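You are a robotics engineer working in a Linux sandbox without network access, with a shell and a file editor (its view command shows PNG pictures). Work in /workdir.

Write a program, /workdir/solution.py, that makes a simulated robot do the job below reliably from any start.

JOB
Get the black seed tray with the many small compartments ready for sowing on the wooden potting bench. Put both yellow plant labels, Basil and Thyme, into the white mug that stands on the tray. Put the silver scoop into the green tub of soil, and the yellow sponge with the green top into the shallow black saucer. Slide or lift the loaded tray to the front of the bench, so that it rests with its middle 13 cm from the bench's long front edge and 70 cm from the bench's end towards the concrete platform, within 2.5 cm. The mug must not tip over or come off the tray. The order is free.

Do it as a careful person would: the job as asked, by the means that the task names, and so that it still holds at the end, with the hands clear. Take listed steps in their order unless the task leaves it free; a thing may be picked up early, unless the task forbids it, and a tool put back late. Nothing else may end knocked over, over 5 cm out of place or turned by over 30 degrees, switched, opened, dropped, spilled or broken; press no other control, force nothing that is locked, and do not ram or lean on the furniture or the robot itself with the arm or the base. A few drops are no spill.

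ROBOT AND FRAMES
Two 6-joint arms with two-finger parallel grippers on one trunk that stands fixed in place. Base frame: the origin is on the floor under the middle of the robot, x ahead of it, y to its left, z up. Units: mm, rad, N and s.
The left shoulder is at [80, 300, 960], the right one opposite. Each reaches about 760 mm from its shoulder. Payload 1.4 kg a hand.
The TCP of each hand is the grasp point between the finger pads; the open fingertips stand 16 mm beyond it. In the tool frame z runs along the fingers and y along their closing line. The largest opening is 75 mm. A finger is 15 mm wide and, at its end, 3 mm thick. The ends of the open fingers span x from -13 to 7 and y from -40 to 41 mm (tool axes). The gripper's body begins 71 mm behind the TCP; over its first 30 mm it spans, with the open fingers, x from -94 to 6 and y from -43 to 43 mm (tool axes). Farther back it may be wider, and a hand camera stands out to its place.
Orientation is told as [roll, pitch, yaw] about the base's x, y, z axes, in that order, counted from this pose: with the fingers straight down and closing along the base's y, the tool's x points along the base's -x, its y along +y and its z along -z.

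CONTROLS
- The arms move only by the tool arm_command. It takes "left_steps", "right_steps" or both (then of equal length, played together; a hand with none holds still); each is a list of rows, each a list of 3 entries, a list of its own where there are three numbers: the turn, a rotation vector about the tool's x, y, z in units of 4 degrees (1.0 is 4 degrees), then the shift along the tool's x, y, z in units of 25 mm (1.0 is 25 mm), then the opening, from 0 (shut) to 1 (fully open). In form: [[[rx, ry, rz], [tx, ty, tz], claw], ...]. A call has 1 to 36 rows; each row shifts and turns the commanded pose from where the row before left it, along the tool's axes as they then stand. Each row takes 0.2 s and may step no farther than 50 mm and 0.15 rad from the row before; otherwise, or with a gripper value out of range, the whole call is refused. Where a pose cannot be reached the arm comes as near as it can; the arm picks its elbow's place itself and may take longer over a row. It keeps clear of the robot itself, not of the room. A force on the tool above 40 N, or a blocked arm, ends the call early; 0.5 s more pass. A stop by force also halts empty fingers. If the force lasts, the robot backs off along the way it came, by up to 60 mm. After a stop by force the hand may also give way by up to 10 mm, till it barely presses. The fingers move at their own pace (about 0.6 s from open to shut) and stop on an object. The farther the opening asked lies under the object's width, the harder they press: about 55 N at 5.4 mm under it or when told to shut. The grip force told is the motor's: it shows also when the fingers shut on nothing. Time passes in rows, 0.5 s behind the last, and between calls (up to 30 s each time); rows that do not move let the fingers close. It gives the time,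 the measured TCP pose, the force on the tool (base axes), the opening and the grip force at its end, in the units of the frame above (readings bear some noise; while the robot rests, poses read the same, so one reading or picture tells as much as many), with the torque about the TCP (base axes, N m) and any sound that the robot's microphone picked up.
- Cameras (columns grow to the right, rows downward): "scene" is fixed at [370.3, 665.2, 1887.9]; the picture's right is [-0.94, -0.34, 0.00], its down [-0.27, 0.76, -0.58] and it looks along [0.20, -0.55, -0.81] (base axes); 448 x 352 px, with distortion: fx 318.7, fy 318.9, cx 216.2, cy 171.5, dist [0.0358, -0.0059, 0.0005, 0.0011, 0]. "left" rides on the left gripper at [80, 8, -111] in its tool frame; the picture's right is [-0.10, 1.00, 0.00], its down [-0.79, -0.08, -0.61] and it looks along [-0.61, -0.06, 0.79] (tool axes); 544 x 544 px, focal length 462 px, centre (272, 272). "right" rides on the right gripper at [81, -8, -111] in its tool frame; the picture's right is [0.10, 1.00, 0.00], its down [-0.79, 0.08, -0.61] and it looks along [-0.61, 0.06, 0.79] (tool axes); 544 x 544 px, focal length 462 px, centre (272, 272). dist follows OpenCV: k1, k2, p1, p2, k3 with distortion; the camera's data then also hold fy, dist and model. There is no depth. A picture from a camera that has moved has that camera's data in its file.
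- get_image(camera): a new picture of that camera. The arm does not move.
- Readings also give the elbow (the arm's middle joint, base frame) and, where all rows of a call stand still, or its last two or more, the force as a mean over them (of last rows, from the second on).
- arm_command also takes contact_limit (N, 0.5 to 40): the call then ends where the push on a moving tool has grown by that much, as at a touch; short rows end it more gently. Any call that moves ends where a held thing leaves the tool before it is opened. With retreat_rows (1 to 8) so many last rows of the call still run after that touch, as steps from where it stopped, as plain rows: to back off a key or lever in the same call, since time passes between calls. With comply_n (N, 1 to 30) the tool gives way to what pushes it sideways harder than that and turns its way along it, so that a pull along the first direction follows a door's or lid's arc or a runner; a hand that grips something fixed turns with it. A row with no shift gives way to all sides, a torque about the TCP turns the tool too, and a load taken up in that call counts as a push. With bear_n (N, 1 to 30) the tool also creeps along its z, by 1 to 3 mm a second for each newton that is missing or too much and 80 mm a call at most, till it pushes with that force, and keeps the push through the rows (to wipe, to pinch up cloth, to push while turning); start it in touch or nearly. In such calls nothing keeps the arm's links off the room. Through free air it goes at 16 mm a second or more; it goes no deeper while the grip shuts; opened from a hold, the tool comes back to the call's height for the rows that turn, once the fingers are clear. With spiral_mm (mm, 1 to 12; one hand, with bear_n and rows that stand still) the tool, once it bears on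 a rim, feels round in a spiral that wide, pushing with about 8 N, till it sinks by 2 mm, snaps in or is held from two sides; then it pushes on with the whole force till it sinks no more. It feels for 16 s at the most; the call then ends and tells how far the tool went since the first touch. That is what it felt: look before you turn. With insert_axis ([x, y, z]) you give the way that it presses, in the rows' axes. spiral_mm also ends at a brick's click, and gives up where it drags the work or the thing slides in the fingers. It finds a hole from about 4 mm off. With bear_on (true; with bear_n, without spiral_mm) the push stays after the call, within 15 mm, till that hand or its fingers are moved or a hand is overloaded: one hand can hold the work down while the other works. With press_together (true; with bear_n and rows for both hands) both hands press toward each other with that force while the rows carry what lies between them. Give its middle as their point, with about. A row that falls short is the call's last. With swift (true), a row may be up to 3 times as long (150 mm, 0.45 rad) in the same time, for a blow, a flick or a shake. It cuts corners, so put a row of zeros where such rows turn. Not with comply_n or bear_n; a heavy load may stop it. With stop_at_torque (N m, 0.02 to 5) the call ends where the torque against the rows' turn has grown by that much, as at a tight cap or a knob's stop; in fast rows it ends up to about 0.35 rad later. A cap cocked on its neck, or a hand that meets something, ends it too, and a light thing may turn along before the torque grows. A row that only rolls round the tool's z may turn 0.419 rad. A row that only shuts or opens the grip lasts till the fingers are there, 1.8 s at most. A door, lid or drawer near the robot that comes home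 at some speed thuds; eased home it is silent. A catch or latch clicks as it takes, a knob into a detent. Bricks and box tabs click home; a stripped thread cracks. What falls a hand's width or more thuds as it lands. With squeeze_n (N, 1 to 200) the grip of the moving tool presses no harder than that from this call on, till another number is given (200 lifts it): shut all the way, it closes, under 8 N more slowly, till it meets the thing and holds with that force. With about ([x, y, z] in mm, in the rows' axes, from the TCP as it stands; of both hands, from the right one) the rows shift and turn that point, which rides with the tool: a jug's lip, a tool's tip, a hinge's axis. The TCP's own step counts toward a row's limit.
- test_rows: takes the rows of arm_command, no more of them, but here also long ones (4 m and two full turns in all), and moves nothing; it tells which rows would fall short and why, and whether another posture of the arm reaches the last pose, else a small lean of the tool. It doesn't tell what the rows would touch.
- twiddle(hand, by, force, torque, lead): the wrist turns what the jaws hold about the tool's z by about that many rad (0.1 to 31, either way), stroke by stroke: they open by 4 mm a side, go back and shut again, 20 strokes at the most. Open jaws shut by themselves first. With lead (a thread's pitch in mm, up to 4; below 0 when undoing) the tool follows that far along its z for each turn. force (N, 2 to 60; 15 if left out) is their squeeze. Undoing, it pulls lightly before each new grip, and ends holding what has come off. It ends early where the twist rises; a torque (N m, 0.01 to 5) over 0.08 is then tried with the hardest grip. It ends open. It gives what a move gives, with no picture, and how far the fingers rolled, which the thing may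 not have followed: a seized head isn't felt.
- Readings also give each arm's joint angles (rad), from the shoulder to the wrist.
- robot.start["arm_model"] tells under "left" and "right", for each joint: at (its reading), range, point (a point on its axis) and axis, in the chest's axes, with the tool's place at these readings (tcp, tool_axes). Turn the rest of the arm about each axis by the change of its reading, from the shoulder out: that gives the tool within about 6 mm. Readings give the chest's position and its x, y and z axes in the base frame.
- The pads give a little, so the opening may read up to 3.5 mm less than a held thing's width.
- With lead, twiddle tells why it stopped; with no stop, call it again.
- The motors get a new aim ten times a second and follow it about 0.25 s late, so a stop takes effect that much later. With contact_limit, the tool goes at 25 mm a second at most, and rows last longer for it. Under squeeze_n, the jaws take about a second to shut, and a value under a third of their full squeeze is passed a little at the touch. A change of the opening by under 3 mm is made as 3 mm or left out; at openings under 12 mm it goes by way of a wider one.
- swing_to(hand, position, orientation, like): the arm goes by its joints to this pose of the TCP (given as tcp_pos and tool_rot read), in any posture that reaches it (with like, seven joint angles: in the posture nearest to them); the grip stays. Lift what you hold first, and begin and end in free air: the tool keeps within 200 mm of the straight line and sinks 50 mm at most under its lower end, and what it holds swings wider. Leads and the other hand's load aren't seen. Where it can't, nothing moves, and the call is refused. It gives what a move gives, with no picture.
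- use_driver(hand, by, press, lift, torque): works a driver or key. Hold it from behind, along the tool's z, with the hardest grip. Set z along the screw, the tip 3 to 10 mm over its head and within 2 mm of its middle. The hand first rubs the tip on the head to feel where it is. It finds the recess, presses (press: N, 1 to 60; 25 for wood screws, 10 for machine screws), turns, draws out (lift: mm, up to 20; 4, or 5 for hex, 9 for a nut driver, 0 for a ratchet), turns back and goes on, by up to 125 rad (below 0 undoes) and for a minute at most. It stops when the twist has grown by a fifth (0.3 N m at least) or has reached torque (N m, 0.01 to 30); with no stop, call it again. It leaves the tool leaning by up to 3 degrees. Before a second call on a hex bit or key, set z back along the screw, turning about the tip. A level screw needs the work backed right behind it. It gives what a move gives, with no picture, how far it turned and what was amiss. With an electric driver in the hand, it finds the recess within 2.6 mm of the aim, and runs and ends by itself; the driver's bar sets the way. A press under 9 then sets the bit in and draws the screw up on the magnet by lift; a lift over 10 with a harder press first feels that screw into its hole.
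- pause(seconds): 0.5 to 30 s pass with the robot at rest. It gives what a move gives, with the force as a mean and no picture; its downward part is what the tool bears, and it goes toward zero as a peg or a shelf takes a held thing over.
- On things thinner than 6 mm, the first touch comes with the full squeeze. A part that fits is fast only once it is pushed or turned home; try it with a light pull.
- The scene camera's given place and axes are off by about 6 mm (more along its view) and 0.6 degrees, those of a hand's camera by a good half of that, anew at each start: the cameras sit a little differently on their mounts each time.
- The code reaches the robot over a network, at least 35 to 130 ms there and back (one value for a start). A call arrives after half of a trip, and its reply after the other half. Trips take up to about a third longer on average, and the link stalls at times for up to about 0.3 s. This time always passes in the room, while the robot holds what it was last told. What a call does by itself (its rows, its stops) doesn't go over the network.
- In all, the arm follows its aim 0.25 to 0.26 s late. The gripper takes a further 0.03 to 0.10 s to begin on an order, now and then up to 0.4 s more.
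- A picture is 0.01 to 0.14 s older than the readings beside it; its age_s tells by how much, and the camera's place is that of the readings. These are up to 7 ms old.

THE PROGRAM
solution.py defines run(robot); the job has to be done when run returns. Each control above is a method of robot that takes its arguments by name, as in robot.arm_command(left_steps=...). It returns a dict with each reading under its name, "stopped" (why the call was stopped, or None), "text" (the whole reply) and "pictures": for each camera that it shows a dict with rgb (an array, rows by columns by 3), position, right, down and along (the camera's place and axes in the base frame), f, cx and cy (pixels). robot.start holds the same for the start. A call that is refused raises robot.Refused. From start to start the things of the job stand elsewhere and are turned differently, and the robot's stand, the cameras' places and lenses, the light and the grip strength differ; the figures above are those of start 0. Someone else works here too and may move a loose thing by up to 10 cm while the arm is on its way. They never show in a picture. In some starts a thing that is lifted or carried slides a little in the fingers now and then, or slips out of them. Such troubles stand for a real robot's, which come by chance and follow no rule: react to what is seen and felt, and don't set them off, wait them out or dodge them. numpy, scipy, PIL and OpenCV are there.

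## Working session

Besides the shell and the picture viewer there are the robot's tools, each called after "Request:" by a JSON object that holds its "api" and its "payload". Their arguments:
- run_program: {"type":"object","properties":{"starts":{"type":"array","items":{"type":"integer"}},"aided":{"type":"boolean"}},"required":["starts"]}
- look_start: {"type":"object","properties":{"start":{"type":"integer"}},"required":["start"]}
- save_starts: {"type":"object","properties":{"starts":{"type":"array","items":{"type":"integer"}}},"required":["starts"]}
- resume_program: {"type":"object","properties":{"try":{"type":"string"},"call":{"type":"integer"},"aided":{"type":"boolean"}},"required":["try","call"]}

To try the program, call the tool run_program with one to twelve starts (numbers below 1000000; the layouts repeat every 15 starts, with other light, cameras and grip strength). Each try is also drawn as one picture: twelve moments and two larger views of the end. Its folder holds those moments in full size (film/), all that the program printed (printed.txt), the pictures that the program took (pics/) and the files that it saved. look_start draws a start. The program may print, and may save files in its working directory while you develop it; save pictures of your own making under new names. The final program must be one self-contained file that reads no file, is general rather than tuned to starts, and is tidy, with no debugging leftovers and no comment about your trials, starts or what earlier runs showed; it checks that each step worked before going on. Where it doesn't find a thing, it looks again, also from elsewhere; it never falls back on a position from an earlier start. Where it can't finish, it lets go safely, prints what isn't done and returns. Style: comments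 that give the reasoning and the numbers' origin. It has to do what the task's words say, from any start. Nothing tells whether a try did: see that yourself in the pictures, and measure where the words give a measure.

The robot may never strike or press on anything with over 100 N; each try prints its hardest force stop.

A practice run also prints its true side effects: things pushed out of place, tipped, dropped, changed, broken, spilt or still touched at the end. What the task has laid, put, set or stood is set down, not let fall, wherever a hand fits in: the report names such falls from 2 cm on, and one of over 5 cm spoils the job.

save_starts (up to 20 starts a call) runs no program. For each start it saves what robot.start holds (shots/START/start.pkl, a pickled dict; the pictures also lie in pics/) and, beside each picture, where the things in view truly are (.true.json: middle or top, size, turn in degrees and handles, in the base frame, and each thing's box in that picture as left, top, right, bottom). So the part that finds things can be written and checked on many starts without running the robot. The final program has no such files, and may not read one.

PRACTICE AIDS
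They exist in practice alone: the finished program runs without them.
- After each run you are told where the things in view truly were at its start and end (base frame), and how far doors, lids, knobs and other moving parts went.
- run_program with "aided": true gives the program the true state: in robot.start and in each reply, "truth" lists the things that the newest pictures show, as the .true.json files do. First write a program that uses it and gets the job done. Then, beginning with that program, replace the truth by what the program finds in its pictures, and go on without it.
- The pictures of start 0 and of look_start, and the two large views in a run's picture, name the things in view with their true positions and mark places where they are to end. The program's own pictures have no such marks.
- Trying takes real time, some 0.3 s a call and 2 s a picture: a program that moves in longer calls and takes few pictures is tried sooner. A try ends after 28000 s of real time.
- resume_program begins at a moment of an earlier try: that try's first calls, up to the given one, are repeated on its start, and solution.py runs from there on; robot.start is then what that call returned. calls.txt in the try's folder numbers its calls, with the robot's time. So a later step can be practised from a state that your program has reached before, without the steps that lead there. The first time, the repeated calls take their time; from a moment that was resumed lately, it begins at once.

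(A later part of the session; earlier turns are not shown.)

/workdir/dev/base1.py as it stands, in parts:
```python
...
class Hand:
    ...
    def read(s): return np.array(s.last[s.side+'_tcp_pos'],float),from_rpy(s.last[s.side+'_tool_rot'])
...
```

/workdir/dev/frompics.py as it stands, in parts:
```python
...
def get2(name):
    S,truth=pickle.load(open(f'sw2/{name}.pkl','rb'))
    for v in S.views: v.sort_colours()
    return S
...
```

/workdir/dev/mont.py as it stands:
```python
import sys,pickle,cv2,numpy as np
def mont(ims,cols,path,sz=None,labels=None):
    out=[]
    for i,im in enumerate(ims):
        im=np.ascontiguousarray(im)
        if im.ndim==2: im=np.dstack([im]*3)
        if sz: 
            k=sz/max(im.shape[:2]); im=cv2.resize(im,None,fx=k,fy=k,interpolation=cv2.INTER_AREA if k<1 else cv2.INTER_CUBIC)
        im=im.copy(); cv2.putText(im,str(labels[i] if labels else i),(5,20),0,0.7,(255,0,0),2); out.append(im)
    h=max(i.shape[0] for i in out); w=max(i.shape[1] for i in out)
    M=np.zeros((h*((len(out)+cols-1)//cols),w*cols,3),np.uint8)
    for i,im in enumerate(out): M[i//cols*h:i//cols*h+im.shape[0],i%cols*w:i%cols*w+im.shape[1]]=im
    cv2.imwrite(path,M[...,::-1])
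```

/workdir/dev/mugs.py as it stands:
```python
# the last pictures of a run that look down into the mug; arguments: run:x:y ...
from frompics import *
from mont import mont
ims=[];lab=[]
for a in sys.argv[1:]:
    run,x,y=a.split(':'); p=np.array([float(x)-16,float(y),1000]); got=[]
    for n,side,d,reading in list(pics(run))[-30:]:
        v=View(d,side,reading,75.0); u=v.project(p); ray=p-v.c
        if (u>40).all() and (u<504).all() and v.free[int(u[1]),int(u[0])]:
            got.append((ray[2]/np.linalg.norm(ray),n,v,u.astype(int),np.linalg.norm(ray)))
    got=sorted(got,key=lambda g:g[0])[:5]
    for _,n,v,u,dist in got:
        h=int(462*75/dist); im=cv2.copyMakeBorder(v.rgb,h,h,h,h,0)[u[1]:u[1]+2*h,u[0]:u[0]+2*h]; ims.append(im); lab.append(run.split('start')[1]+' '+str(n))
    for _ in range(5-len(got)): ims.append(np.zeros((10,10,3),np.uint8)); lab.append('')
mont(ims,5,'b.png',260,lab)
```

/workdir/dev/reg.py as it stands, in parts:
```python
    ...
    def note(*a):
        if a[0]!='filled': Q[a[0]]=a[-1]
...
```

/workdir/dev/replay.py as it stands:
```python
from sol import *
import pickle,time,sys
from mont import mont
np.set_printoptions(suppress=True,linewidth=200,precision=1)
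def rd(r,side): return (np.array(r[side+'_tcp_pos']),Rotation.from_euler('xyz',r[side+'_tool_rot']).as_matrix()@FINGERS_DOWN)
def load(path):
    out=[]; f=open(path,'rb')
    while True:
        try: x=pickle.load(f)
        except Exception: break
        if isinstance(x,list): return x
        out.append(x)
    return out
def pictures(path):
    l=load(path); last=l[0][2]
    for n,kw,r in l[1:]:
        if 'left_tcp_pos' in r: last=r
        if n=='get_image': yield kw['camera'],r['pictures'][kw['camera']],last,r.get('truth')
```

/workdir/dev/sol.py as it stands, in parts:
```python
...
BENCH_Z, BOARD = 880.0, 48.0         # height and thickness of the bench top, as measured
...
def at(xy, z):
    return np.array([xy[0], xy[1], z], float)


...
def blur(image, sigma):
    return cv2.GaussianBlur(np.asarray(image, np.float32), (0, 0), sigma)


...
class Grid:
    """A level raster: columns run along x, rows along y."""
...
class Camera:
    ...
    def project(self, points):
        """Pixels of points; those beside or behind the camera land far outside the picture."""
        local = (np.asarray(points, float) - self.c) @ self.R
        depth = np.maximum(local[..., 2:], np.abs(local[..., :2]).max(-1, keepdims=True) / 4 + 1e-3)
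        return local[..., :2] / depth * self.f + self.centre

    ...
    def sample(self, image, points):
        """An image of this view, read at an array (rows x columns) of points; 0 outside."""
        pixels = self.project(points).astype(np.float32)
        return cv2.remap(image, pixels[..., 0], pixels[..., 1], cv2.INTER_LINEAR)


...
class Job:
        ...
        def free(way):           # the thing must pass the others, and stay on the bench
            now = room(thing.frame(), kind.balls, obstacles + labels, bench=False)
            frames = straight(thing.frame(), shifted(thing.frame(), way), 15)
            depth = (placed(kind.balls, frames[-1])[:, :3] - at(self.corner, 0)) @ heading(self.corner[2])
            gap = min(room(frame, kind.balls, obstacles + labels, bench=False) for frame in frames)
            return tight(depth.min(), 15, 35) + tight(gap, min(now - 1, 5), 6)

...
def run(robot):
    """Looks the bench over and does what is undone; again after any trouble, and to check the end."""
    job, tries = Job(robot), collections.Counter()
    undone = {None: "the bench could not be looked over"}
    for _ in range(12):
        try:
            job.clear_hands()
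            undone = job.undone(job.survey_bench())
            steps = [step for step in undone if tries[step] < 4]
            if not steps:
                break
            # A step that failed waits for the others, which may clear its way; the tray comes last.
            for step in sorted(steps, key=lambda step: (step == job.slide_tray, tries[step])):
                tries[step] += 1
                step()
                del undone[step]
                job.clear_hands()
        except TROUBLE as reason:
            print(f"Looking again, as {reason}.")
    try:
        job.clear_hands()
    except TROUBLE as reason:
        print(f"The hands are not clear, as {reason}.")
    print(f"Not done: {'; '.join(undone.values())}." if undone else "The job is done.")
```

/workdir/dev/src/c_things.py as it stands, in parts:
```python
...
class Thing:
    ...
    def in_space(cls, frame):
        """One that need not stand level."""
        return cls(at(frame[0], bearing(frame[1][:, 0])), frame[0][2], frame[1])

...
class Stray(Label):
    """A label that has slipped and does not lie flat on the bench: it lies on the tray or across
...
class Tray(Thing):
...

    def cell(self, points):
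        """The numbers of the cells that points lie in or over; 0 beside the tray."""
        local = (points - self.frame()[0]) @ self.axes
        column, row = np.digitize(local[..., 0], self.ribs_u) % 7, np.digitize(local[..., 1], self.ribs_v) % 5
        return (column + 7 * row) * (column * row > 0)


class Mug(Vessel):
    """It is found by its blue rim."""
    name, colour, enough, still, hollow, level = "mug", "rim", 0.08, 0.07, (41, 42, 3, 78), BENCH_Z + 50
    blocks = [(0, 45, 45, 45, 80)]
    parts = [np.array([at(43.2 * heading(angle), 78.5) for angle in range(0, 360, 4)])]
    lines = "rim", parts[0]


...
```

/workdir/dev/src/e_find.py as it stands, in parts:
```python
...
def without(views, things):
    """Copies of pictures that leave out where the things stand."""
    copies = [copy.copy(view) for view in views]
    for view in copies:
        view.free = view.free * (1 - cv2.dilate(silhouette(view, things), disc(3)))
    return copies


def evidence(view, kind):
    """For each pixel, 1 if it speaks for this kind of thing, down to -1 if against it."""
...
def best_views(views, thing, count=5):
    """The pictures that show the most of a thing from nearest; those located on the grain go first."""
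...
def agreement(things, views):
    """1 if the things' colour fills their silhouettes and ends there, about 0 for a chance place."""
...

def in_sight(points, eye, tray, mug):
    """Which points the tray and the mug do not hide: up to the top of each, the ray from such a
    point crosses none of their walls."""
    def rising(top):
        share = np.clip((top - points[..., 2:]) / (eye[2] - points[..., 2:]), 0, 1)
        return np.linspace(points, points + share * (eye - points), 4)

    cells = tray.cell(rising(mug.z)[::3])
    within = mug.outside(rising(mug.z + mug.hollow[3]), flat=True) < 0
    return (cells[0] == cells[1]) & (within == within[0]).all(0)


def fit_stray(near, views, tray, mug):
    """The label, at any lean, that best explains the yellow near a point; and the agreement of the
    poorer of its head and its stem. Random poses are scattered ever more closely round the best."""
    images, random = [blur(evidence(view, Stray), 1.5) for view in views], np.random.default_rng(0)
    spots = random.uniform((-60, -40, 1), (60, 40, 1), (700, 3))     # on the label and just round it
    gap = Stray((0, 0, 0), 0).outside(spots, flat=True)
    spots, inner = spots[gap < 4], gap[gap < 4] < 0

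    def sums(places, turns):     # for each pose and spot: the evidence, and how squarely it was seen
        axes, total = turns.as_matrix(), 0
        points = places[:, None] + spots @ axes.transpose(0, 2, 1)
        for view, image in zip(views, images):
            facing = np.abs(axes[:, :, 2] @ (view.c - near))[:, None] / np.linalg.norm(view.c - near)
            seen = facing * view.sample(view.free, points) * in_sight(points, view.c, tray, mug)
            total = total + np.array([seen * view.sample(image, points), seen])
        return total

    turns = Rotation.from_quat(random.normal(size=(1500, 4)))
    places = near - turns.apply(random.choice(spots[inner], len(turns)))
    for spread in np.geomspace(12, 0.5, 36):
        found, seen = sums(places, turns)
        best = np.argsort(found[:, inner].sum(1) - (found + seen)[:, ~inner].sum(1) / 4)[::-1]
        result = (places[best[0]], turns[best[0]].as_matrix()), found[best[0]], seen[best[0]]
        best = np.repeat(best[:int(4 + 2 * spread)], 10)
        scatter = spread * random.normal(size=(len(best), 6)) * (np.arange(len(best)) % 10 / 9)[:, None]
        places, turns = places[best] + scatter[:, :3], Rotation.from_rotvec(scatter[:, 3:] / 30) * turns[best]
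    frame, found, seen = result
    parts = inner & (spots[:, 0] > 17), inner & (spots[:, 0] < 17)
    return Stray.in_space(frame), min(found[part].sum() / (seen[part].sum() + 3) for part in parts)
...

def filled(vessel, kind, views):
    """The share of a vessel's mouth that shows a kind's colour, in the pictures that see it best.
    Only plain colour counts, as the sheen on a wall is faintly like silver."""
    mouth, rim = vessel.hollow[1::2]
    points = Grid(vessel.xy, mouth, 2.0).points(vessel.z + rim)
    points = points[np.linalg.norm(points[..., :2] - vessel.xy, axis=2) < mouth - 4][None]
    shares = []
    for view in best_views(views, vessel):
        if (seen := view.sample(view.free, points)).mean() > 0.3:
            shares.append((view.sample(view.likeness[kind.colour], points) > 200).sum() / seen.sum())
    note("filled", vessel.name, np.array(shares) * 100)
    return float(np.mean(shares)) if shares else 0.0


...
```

```bash
cd /workdir/dev; python3 mugs.py 040_start107:584:-124 040_start106:650:-150; cat frompics.py; cat drop.py; echo ----; cat dbg.py; echo ---; cat build.py; ls sw2 | head -80
```

```text
# sweeps rebuilt from the pics folder of an unaided run
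from sw import *
import json
from PIL import Image
def pics(run):
    for f in sorted(glob.glob(f'../runs/{run}/pics/*.png'),key=lambda f:int(os.path.basename(f).split('_')[0])):
        n,side=os.path.basename(f)[:-4].split('_')
        if int(n)==0 or side=='scene': continue
        d=json.load(open(f[:-4]+'.json')); d['rgb']=np.asarray(Image.open(f).convert('RGB'))
        A=np.array([d['right'],d['down'],d['along']]).T; R=A@MOUNT_AXES[side].T
        R=Rotation.from_matrix(R).as_matrix()
        yield int(n),side,d,(np.array(d['position'])-R@MOUNT_PLACE[side],R)
def sweeps2(run):
    P=list(pics(run)); out=[]; i=0
    while i+22<=len(P):
        if all(P[i+k][1]=='right' for k in range(11)) and all(P[i+11+k][1]=='left' for k in range(11)) and P[i][3][0][2]>1050 and P[i][3][0][1]<-470:
            out.append(P[i:i+22]); i+=22
        else: i+=1
    return out
def build2(P):
    S=Survey()
    for k,(n,side,d,reading) in enumerate(P):
        S.add(View(d,side,reading,75.0),np.zeros((0,4))); S.views[-1].n=n
        if k in (10,21): S.calibrate_mount(side)
    return S
def cache2(run):
    os.makedirs('sw2',exist_ok=True)
    for n,P in enumerate(sweeps2(run)):
        f=f'sw2/{run}_{n}.pkl'
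        if os.path.exists(f): continue
        S=build2(P)
        for v in S.views: v.likeness=None; v.descriptors=None
        S.pairs=[]
        pickle.dump((S,{}),open(f,'wb'))
def get2(name):
    S,truth=pickle.load(open(f'sw2/{name}.pkl','rb'))
    for v in S.views: v.sort_colours()
    return S
if __name__=='__main__':
    for r in sys.argv[1:]: cache2(r)
# practice only: let things fall on purpose along the carry
import random
RNG = random.Random()
DROPS = {Label: 1, Sponge: 1, Scoop: 1}
SHARE = (0.15, 0.9)
_go, _follow, _init = Job.go, Hand.follow, Job.__init__
def _init2(self, robot):
    _init(self, robot); RNG.seed(int(np.asarray(robot.start['pictures']['scene']['rgb']).sum()))
def _go2(self, hand, pose, near=None, step=32):
    hand.drop = bool(hand.held and near and DROPS.get(hand.held.kind, 0) > 0)
    try: return _go(self, hand, pose, near, step)
    finally: hand.drop = False
def _follow2(self, path, rest=0, **o):
    if not getattr(self, 'drop', False): return _follow(self, path, rest, **o)
    self.drop = False; DROPS[self.held.kind] -= 1
    share = RNG.uniform(*SHARE); k = max(1, int(len(path) * share))
    _follow(self, path[:k]); p, R = self.held.frame(self.pose()); dprint('DROP', self.held.kind.name, round(share, 2), p, R[2])
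    self.claw = min(1, (self.held.width + 14) / 75); _follow(self, path[k:k + 1], 3); self.claw = 0; _follow(self, [], 8)
    raise Failed('dropped on purpose')
Job.go, Hand.follow, Job.__init__ = _go2, _follow2, _init2
----
import pickle, os, time, builtins
DBG = open('debug.txt', 'w', buffering=1)
def dprint(*a): builtins.print(*a, file=DBG)
np.set_printoptions(suppress=True, linewidth=200, precision=1)
def pack(r):
    if not r.get('pictures'): return r
    return {**r, 'pictures': {k: {**v, 'rgb': np.asarray(v['rgb'])} for k, v in r['pictures'].items()}}
class Spy:
    def __init__(s, robot):
        s.r = robot; s.start = robot.start; s.Refused = robot.Refused; s.truth = {}; s.f = open('log.pkl', 'wb')
        s.note('start', {}, robot.start)
    def note(s, name, kw, r):
        pickle.dump((name, kw, r), s.f); s.f.flush()
        if r.get('truth'):
            t = r['truth']; t = t['things'] if isinstance(t, dict) else t
            d = {}
            for x in t: d.setdefault(x['name'], []).append(x)
            s.truth.update(d)
    def __getattr__(s, name):
        f = getattr(s.r, name)
        def call(**kw):
            r = f(**kw); s.note(name, kw, r); return r
        return call
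def state(h, tag=''):
    r = h.reply; p, R = h.pose(); s = h.side
    dprint(tag, 't', r['time_s'], 'true', p, 'read-aim', h.reading()[0] - h.aim[0], np.degrees(rot_vector(h.reading()[1] @ h.aim[1].T)), 'roll %.1f' % np.degrees(np.arcsin(R[2, 1])), 'F', r[s + '_contact_force'], 'open', r[s + '_opening'], r[s + '_grip_force'], r['stopped'], [v for k, v in r.items() if 'reach' in k or 'sound' in k])
def labels(spy): return [(x['centre'], x['yaw'], x['tilt'], x['foot_top_z']) for x in spy.truth['plant label']]
def note(*a): dprint(*[round(x,2) if isinstance(x,float) else x for x in a])
def check(job, tag, hand, vessel):
    spy = job.left.robot
    if not spy.truth: return
    vn, tn = {Mug: ('enamel mug', 'plant label'), Saucer: ('black pot saucer', 'sponge'), Tub: ('green soil tub', 'soil scoop')}[vessel]
    m = at(spy.truth[vn][0]['centre'], 880) - [16 * (vessel is Mug), 0, 0]
    dprint(' ', tag, 'truth', [(np.array(x['centre']) - m, x.get('tilt'), x.get('foot_top_z')) for x in spy.truth[tn]], 'believed', None if hand.held is None else hand.held.frame(hand.pose())[0] - at(job.things[vessel].xy, 880))
main = run
def run(robot): main(Spy(robot))
SEEN = open('seen.pkl', 'wb')
_seen_again, _look, _survey_bench = Job.seen_again, Hand.look, Job.survey_bench
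def _look2(self, *a):
    v = _look(self, *a); self.last_view = v; return v
def _seen2(self, hand, kind, *a):
    old = self.things[kind]; under = [l.pose for l in self.under]; r = _seen_again(self, hand, kind, *a); v = hand.last_view
    pickle.dump(dict(kind=kind.__name__, pose=old.pose, z=old.z, axes=old.axes, under=under, c=v.c, R=v.R, f=v.f, centre=v.centre, rgb=v.rgb, free=v.free, ok=r is not None), SEEN); SEEN.flush(); return r
def _survey2(self):
    v = _survey_bench(self); spy = self.left.robot
    dprint('survey at', self.left.reply['time_s'], 'in_mug', self.in_mug, labels(spy) if spy.truth else ''); return v
Hand.look, Job.seen_again, Job.survey_bench = _look2, _seen2, _survey2

def print(*a): builtins.print(*a); dprint(*a)
---
import sys,glob,os,re
here=os.path.dirname(os.path.abspath(__file__))
src=''.join(open(f).read() for f in sorted(glob.glob(here+'/src/*.py')))
open(here+'/sol.py','w').write(src)
if len(sys.argv)>1:
    if sys.argv[1]=='final':
        out=re.sub(r'(?m)^ *(note|state|check)\(.*\n','',src)
    else:
        out=src+''.join('\n\n'+open(here+'/'+f).read() for f in sys.argv[1:])
    compile(out,'solution.py','exec')
    open(here+'/../solution.py','w').write(out)
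023_start67_0.pkl
023_start67_1.pkl
023_start67_2.pkl
023_start68_0.pkl
023_start68_1.pkl
023_start69_0.pkl
023_start69_1.pkl
023_start70_0.pkl
023_start70_1.pkl
023_start71_0.pkl
023_start71_1.pkl
023_start72_0.pkl
023_start72_1.pkl
024_start73_0.pkl
024_start74_0.pkl
024_start75_0.pkl
024_start76_0.pkl
024_start77_0.pkl
024_start78_0.pkl
026_start79_0.pkl
026_start79_1.pkl
026_start79_2.pkl
026_start80_0.pkl
026_start81_0.pkl
026_start82_0.pkl
026_start83_0.pkl
026_start83_1.pkl
026_start83_2.pkl
026_start83_3.pkl
026_start84_0.pkl
```

View /workdir/dev/b.png

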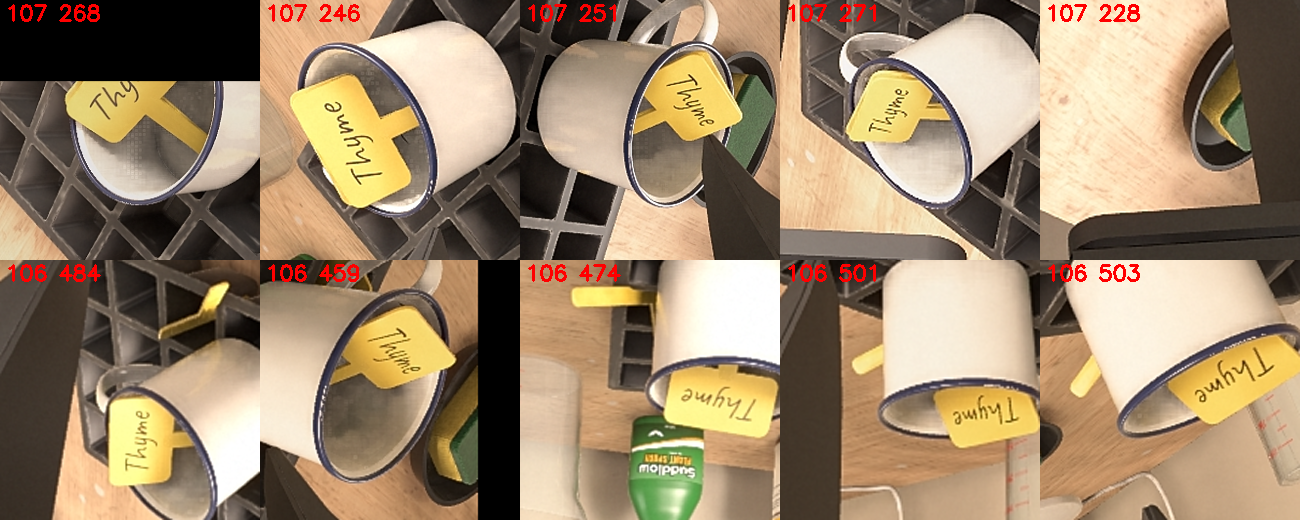

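```bash
cd /workdir/dev; cat slips.py; echo; for d in ../runs/0{2[3-9],3[0-9],40}_start*; do if [ -f $d/printed.txt ]; then s=$(grep -h -E "left the tool|slipped|does not show|could not be gripped" $d/printed.txt | sed -E 's/Looking again, as //; s/; the commanded.*//; s/ was stopped: stopped in//' | tr '\n' '|'); [ -n "$s" ] && echo "$(basename $d): $s"; fi; done; cat sw.py | head -60; tail -30 ../runs/040_start106/calls.txt | cut -c1-160 | head -5; grep -n "left the tool" ../runs/040_start106/calls.txt | cut -c1-200
```

```text
from replay import load
import pickle,glob,sys,numpy as np
for f in sorted(glob.glob('../runs/0%s*/log.pkl'%sys.argv[1])):
    try: L=load(f)
    except Exception as e: print(f,'bad'); continue
    for i,(n,kw,r) in enumerate(L):
        if r.get('stopped'):
            side='left' if 'left_steps' in kw else 'right'
            print(f[8:19],i,r['time_s'],side,r['stopped'],r[side+'_tcp_pos'],r[side+'_opening'],'rows',len(kw[side+'_steps']),[ (k,v) for k,v in r.items() if 'sound' in k or 'heard' in k])
            for j in range(max(0,i-5),i+3):
                if j<len(L): print('     ',L[j][0],L[j][2].get('time_s'),L[j][2].get(side+'_tcp_pos'),L[j][2].get(side+'_opening'))
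    del L

024_start74: the right arm row 6 (right hand): the held thing left the tool|
024_start75: the right arm row 35 (right hand): the held thing left the tool|
024_start76: the right arm row 28 (right hand): the held thing left the tool|
025_start76: FAILED the right arm row 6 (right hand): the held thing left the tool|
026_start79: the right arm row 25 (right hand): the held thing left the tool|
026_start80: the right arm row 11 (right hand): the held thing left the tool|the right arm row 36 (right hand): the held thing left the tool|
026_start83: the right arm row 29 (right hand): the held thing left the tool|the scoop could not be gripped.|the right arm row 33 (right hand): the held thing left the tool|
026_start84: the right arm row 7 (right hand): the held thing left the tool|
028_start83: the right arm row 9 (right hand): the held thing left the tool|
029_start90: the right arm row 32 (right hand): the held thing left the tool|
030_start91: the right arm row 11 (right hand): the held thing left the tool|the left arm row 9 (left hand): the held thing left the tool|the left arm row 8 (left hand): the held thing left the tool|
038_start95: the right arm row 29 (right hand): the held thing left the tool|
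039_start108: the left arm row 4 (left hand): the held thing left the tool|
040_start106: the right arm row 27 (right hand): the held thing left the tool|
# sweeps of a run, rebuilt offline and cached (light: no likeness)
from replay import *
import sol,glob,os
sol.note=lambda *a:None
def sweeps(run):
    """index ranges of complete sweeps in a log"""
    P=list(pictures(glob.glob(f'../runs/{run}*/log.pkl')[0])); out=[]; i=0
    while i+22<=len(P):
        if all(P[i+k][0]=='right' for k in range(11)) and all(P[i+11+k][0]=='left' for k in range(11)) and P[i][2]['right_tcp_pos'][2]>1050 and P[i][2]['right_tcp_pos'][1]<-470:
            out.append(P[i:i+22]); i+=22
        else: i+=1
    return out
def build(P):
    S=Survey()
    for k,(side,pic,r,_) in enumerate(P):
        S.add(View(pic,side,rd(r,side),r[side+'_opening']),np.zeros((0,4)))
        if k in (10,21): S.calibrate_mount(side)
    return S
def cache(run,which=None):
    os.makedirs('sw',exist_ok=True)
    for n,P in enumerate(sweeps(run)):
        f=f'sw/{run}_{n}.pkl'
        if os.path.exists(f) or (which and n not in which): continue
        S=build(P); truth={}
        for x in P:
            t=x[3]; t=t['things'] if isinstance(t,dict) else (t or []); d={}
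            for y in t: d.setdefault(y['name'],[]).append(y)
            for k,v in d.items():
                if len(v)>=len(truth.get(k,[])): truth[k]=v
        for v in S.views: v.likeness=None; v.descriptors=None
        S.pairs=[]
        pickle.dump((S,truth),open(f,'wb'))
def get(name):
    S,truth=pickle.load(open(f'sw/{name}.pkl','rb'))
    for v in S.views: v.sort_colours()
    return S,truth
def overlay(v,things,col=(255,0,0)):
    im=v.rgb.copy()
    for th in things:
        m=silhouette(v,[th]); cs,_=cv2.findContours(m,cv2.RETR_LIST,cv2.CHAIN_APPROX_NONE); cv2.drawContours(im,cs,-1,col,1)
    return im
if __name__=='__main__':
    for r in sys.argv[1:]: cache(r)
437 946.9 s arm_command
438 947.8 s arm_command
439 947.9 s get_image
440 951.0 s arm_command
441 951.0 s get_image
```

```bash
cd /workdir/dev; python3 build.py; time python3 frompics.py 040_start106; ls sw2 | grep 106; time python3 t35.py 040_start106_1 040_start106_2 040_start106_3 040_start106_5 2>&1 | tail -30
```

```text
040_start106_0.pkl
040_start106_1.pkl
040_start106_2.pkl
040_start106_3.pkl
040_start106_4.pkl
040_start106_5.pkl
040_start106_1 []
   stray [ 628.   57. 1002.] 1.01 [609.  55. 978.] [61.  0. 79.] [-79.  -6.  61.] 0.29 True
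   stray [ 563.   22. 1034.] 0.74 [622.  31. 987.] [62. 67. 42.] [ 60.  -5. -80.] 0.23 True
   stray [658.  12. 930.] 0.29 [606.  57. 980.] [65. -4. 76.] [ 76.   7. -65.] 0.3 True
  -> 0.0 11s
040_start106_2 []
   stray [628.  57. 994.] 0.98 [606.  57. 979.] [60. -0. 80.] [ 80.   2. -60.] 0.16 True
   stray [ 563.   47. 1034.] 0.78 [606.  57. 979.] [59.  0. 81.] [ 81.   0. -59.] 0.12 True
   stray [ 598.   97. 1034.] 0.39 [610.  55. 976.] [55. -1. 84.] [-84.  -4.  55.] 0.13 True
  -> 0.0 10s
040_start106_3 []
   stray [ 625.   56. 1002.] 0.98 [610.  55. 979.] [62. -4. 79.] [-79.  -5.  62.] 0.33 True
   stray [760.  26. 970.] 0.35 [732.   4. 956.] [78. 41. 47.] [ 45. -89.   3.] -0.01 False
   stray [665.  21. 938.] 0.25 [610.  55. 979.] [64. -4. 77.] [-77.  -4.  64.] 0.3 True
  -> 0.0 11s
040_start106_5 []
   stray [ 636. -115. 1010.] 0.98 [ 609. -112.  978.] [54. -1. 84.] [ 83.  12. -54.] 0.3 True
   stray [ 631. -190.  954.] 0.58 [ 607. -112.  980.] [65. -1. 76.] [ 76.   7. -65.] 0.16 True
   stray [ 591. -150. 1034.] 0.53 [ 609. -111.  978.] [55. -2. 83.] [ 83.   9. -55.] 0.29 True
  -> 0.0 13s
Traceback (most recent call last):
  File "/workdir/dev/t35.py", line 27, in <module>
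    mont(ims,5,'b.png',220,lab)
    ~~~~^^^^^^^^^^^^^^^^^^^^^^^
  File "/workdir/dev/mont.py", line 10, in mont
    h=max(i.shape[0] for i in out); w=max(i.shape[1] for i in out)
ValueError: max() iterable argument is empty
real	0m32.765s
user	0m37.835s
sys	0m1.013s

real	0m59.019s
user	0m57.254s
sys	0m2.350s
```

View /workdir/dev/b.png

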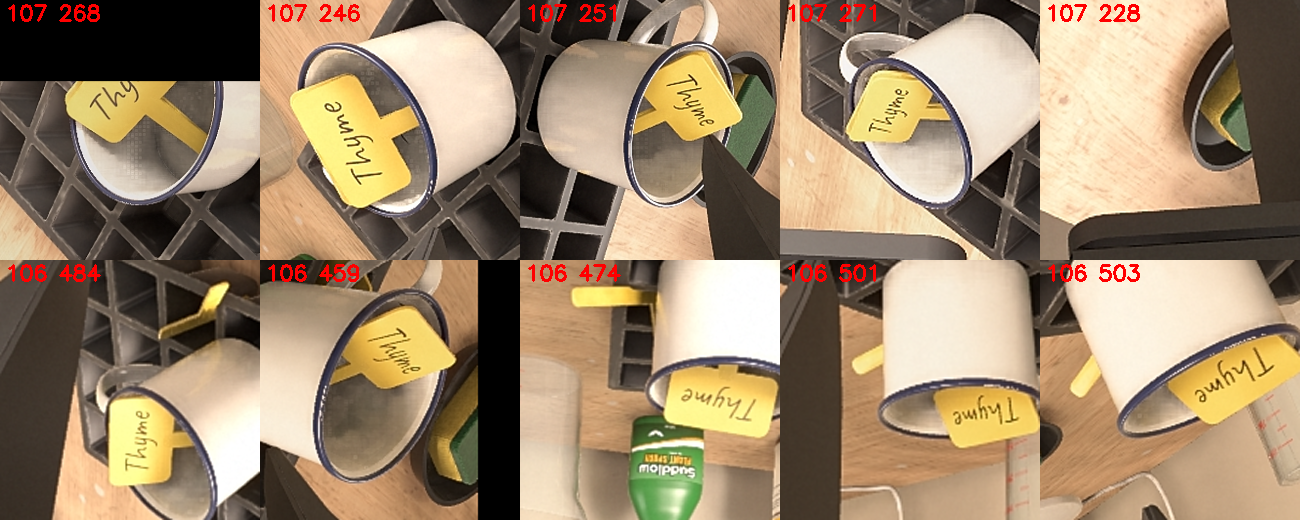

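```bash
cd /workdir/dev; cat > t37.py <<'E'
# crops of all survey pictures round a point; arguments: name x y z
from t35 import *
name=sys.argv[1]; p=np.array(list(map(float,sys.argv[2:5])))
S,truth=(get2(name),{}) if os.path.exists(f'sw2/{name}.pkl') else get(name)
ims=[];lab=[]
for k,v in enumerate(S.views):
    u=v.project(p).astype(int); h=int(462*85/np.linalg.norm(p-v.c))
    if (u>0).all() and (u<544).all() and v.free[u[1],u[0]]:
        ims.append(cv2.copyMakeBorder(v.rgb,h,h,h,h,0)[u[1]:u[1]+2*h,u[0]:u[0]+2*h]); lab.append(f'{k} {v.c.astype(int)}')
mont(ims,5,'b.png',270,lab)
E
python3 t37.py 040_start106_1 650 5 940
```

```text
(no output)
```

View /workdir/dev/b.png

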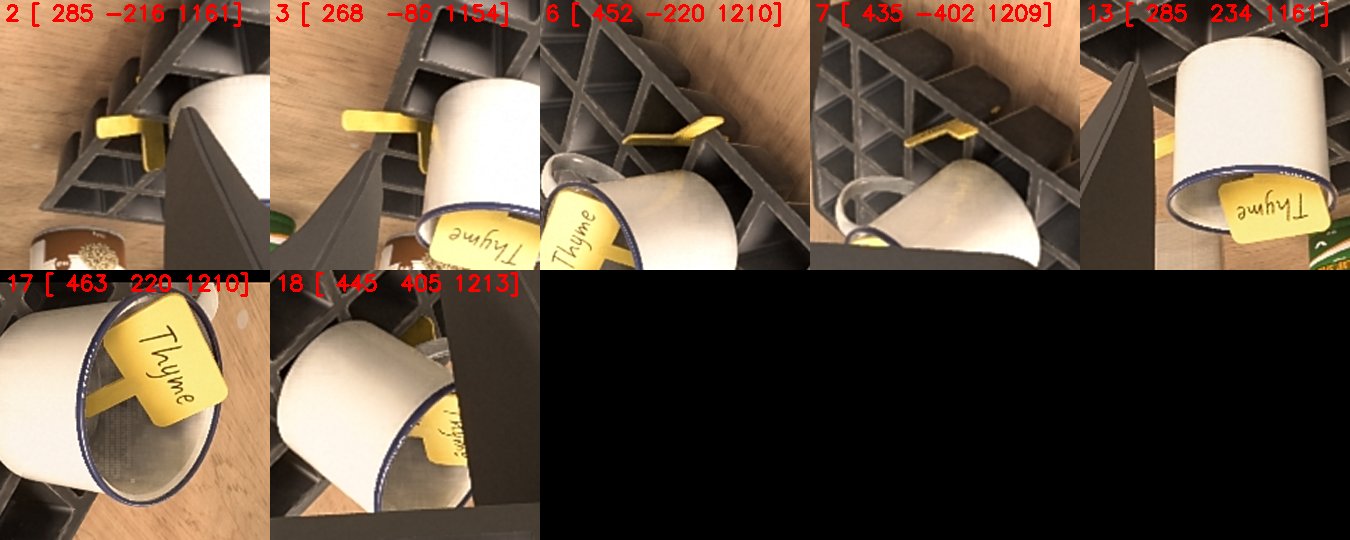

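```bash
cd /workdir/dev; cat ed.py; python3 - <<'E'
import re
s=open('src/e_find.py').read()
i=s.index('def in_sight('); j=s.index('def filled(')
new='''def in_sight(points, eye, tray, mug):
    """Which points the tray and the mug do not hide: up to the top of each, the ray from such a
    point crosses none of their walls."""
    def rising(top):
        share = np.clip((top - points[..., 2:]) / (eye[2] - points[..., 2:]), 0, 1)
        return np.linspace(points, points + share * (eye - points), 5)

    cells = tray.cell(rising(mug.z)[::4])
    within = np.linalg.norm(rising(mug.z + mug.hollow[3])[..., :2] - mug.xy, axis=-1) < 44
    return (cells[0] == cells[1]) & (within == within[0]).all(0)


def fit_stray(near, views, tray, mug):
    """The label, at any lean, that best explains the yellow at a point; and the agreement of the
    poorer of its head and its stem. Random poses are scattered ever more closely round the best."""
    images, random = [blur(evidence(view, Stray), 1.5) for view in views], np.random.default_rng(0)
    spots = random.uniform((-60, -40, 1), (60, 40, 1), (700, 3))     # on the label and just round it
    gap = Stray((0, 0, 0), 0).outside(spots, flat=True)
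    spots, inner = spots[gap < 4], gap[gap < 4] < 0

    def sums(places, turns):     # for each pose and spot: the evidence, and how squarely it was seen
        axes, total = turns.as_matrix(), 0
        points = places[:, None] + spots @ axes.transpose(0, 2, 1)
        for view, image in zip(views, images):
            facing = np.abs(axes[:, :, 2] @ (view.c - near))[:, None] / np.linalg.norm(view.c - near)
            seen = (0.2 + facing) * view.sample(view.free, points) * in_sight(points, view.c, tray, mug)
            total = total + np.array([seen * view.sample(image, points), seen])
        gaps = np.min([tray.outside(points), mug.outside(points), points[..., 2] - BENCH_Z], 0)
        return *total, np.maximum(-1 - gaps, 0)      # and how deep it would be in a wall

    turns = Rotation.from_quat(random.normal(size=(2000, 4)))
    places = near - turns.apply(random.choice(spots[inner], len(turns)))
    for spread in np.geomspace(10, 0.5, 36):
        found, seen, sunk = sums(places, turns)
        best = np.argsort((sunk / 4 - found)[:, inner].sum(1) + (found + seen)[:, ~inner].sum(1) / 4)
        result = (places[best[0]], turns[best[0]].as_matrix()), found[best[0]], seen[best[0]]
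        best = np.repeat(best[:int(4 + 3 * spread)], 10)
        scatter = spread * random.normal(size=(len(best), 6)) * (np.arange(len(best)) % 10 / 9)[:, None]
        places, turns = places[best] + scatter[:, :3], Rotation.from_rotvec(scatter[:, 3:] / 30) * turns[best]
    frame, found, seen = result
    parts = inner & (spots[:, 0] > 17), inner & (spots[:, 0] < 17)
    note("parts", *[x[part].sum() for part in parts for x in (found, seen)])
    return Stray.in_space(frame), min(found[part].sum() / (seen[part].sum() + 5) for part in parts)


def find_stray(views, tray, mug):
    """The best match of a label on or by the tray that does not stand in the mug, and its agreement.
    Labels are fitted where the most pictures show yellow, and then left out of these, one by one."""
    grid, tray = Grid(tray.xy, (190, 200), 4.0), Ribs(tray.pose)
    points = np.vstack([grid.points(z) for z in BENCH_Z + np.arange(8, 150, 6)])
    visible = [in_sight(points, view.c, tray, mug) for view in views]
    best = None, 0.0
    for _ in range(3):
        votes = sum(seen * view.sample(blur(evidence(view, Stray), 1.5), points)
                    for view, seen in zip(views, visible))
        if votes.max() < 1.5:
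            break
        near = points[np.unravel_index(votes.argmax(), votes.shape)]
        label, quality = fit_stray(near, best_views(views, Stray(at(near, 0), near[2]), 9), tray, mug)
        middle = label.frame()[0]        # of one that stands in the mug, it lies 17 mm or more under the rim
        in_mug = mug.outside(middle, flat=True) < 0 and middle[2] < mug.z + mug.hollow[3] - 8
        note("stray", near, votes.max(), middle, label.axes[:, 0] * 100, label.axes[:, 2] * 100, quality, in_mug)
        if quality > best[1] and not in_mug:
            best = label, quality
        views = without(views, [label])
    return best


'''
open('src/e_find.py','w').write(s[:i]+new+s[j:])
s=open('src/c_things.py').read()
i=s.index('\n    def cell(self'); j=s.index('\n\nclass Mug(')
s=s[:i]+'''

class Ribs(Tray):
    """The tray for what reaches into its cells. The walls are 5 mm thick at the top, and more below."""

    def outside(self, points):
        u, v, height = np.moveaxis((points - self.frame()[0]) @ self.axes, -1, 0)
        across = np.minimum(np.abs(u[..., None] - self.ribs_u).min(-1), np.abs(v[..., None] - self.ribs_v).min(-1))
        return np.maximum(across - 2.5 - 0.12 * np.maximum(50 - height, 0), super().outside(points))

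    def cell(self, points):
        """The numbers of the cells that points lie in or over; 0 beside the tray."""
        u, v, _ = np.moveaxis((points - self.frame()[0]) @ self.axes, -1, 0)
        column, row = np.digitize(u, self.ribs_u) % 7, np.digitize(v, self.ribs_v) % 5
        return (column + 7 * row) * (column * row > 0)
'''+s[j:]
open('src/c_things.py','w').write(s)
E
python3 build.py; time python3 t35.py 040_start106_1 040_start106_2 040_start106_5 017_start31_2 019_start55_2 026_start79_1 2>&1 | tail -50
```

```text
import glob
def sub(f,a,b,n=1):
    hits=[g for g in sorted(glob.glob('src/*.py')) if a in open(g).read()]
    g='src/'+f if 'src/'+f in hits else (hits[0] if len(hits)==1 else None)
    assert g,(f,a,hits)
    s=open(g).read(); assert s.count(a)==n,(f,a,s.count(a)); open(g,'w').write(s.replace(a,b))
040_start106_1 []
   parts 726.7 782.04 22.36 50.1
   stray [ 630.   77. 1008.] 6.0 [606.  56. 980.] [64. -2. 77.] [ 77.   9. -64.] 0.41 True
   parts 109.06 245.56 -4.47 9.48
   stray [634. -19. 948.] 4.19 [643.  26. 958.] [  3. -80. -59.] [ 83. -31.  46.] -0.31 True
   parts 47.36 88.03 8.15 13.85
   stray [678.  37. 930.] 2.66 [654.   3. 935.] [ 54.  77. -35.] [-79.  60.  11.] 0.43 False
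  -> 0.43 19s
040_start106_2 []
   parts 589.76 749.37 9.08 38.63
   stray [650.  53. 984.] 4.96 [605.  57. 979.] [61. -0. 79.] [ 79.   4. -61.] 0.21 True
   parts 112.03 218.87 -7.2 12.44
   stray [638. -11. 942.] 4.0 [622.  21. 961.] [ 41. -76. -51.] [-73.   7. -68.] -0.41 True
   parts 50.86 113.95 10.15 19.01
   stray [678.  37. 930.] 2.81 [652.   3. 938.] [ 54.  76. -37.] [-78.  61.  13.] 0.42 False
  -> 0.42 17s
040_start106_5 []
   parts 984.6 1079.89 25.59 70.12
   stray [ 624. -122. 1002.] 7.0 [ 607. -113.  980.] [62.  0. 78.] [ 78.  13. -62.] 0.34 True
   parts 156.33 234.93 2.21 6.63
   stray [ 632. -194.  948.] 6.23 [ 629. -147.  951.] [ 29. -94. -18.] [-65.  -6. -75.] 0.19 True
   parts 44.35 98.14 2.93 5.96
   stray [ 680. -130.  930.] 2.0 [ 649. -157.  940.] [ 68.  51. -52.] [-67.  72. -17.] 0.27 False
  -> 0.27 21s
017_start31_2 [([560.0, -170.0, 881.0], 0.0, 0), ([744.0, 7.0, 933.0], -29.0, 86)]
   parts 228.21 375.44 134.52 172.64
   stray [743.  14. 936.] 4.29 [745.  13. 933.] [-72.  56. -42.] [-63. -78.   3.] 0.6 False
  -> 0.6 7s
019_start55_2 [([547.0, 186.0, 931.0], -107.0, 180), ([520.0, -180.0, 881.0], 0.0, 0)]
   parts 1046.66 1109.37 229.38 268.08
   stray [509. 203. 918.] 9.0 [533. 185. 931.] [-95.  31.  -2.] [ -2.  -1. 100.] 0.84 False
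   parts 205.88 235.54 24.27 57.59
   stray [ 821.  179. 1002.] 3.1 [860. 143. 990.] [ 30.  93. -20.] [40.  7. 91.] 0.39 False
   parts 12.52 14.76 6.28 10.54
   stray [ 813.  175. 1008.] 1.86 [858. 184. 992.] [ 91.  19. -37.] [-38.   3. -92.] 0.4 False
  -> 0.84 17s
026_start79_1 []
   parts 538.81 581.78 36.16 60.18
   stray [ 590.   75. 1014.] 5.76 [573.  34. 981.] [63. 32. 70.] [ 63.  31. -71.] 0.55 True
   parts 141.89 203.04 -0.86 1.18
   stray [594.  -1. 996.] 2.0 [584.  44. 979.] [ -2. -62.  79.] [ 25. -76. -59.] -0.14 True
   parts 7.35 12.08 43.46 45.87
   stray [ 542.  -29. 1026.] 1.5 [ 558.    5. 1014.] [ 49.  74. -46.] [ 64. -66. -39.] 0.43 False
  -> 0.43 18s
real	2m0.703s
user	1m57.776s
sys	0m4.027s
```

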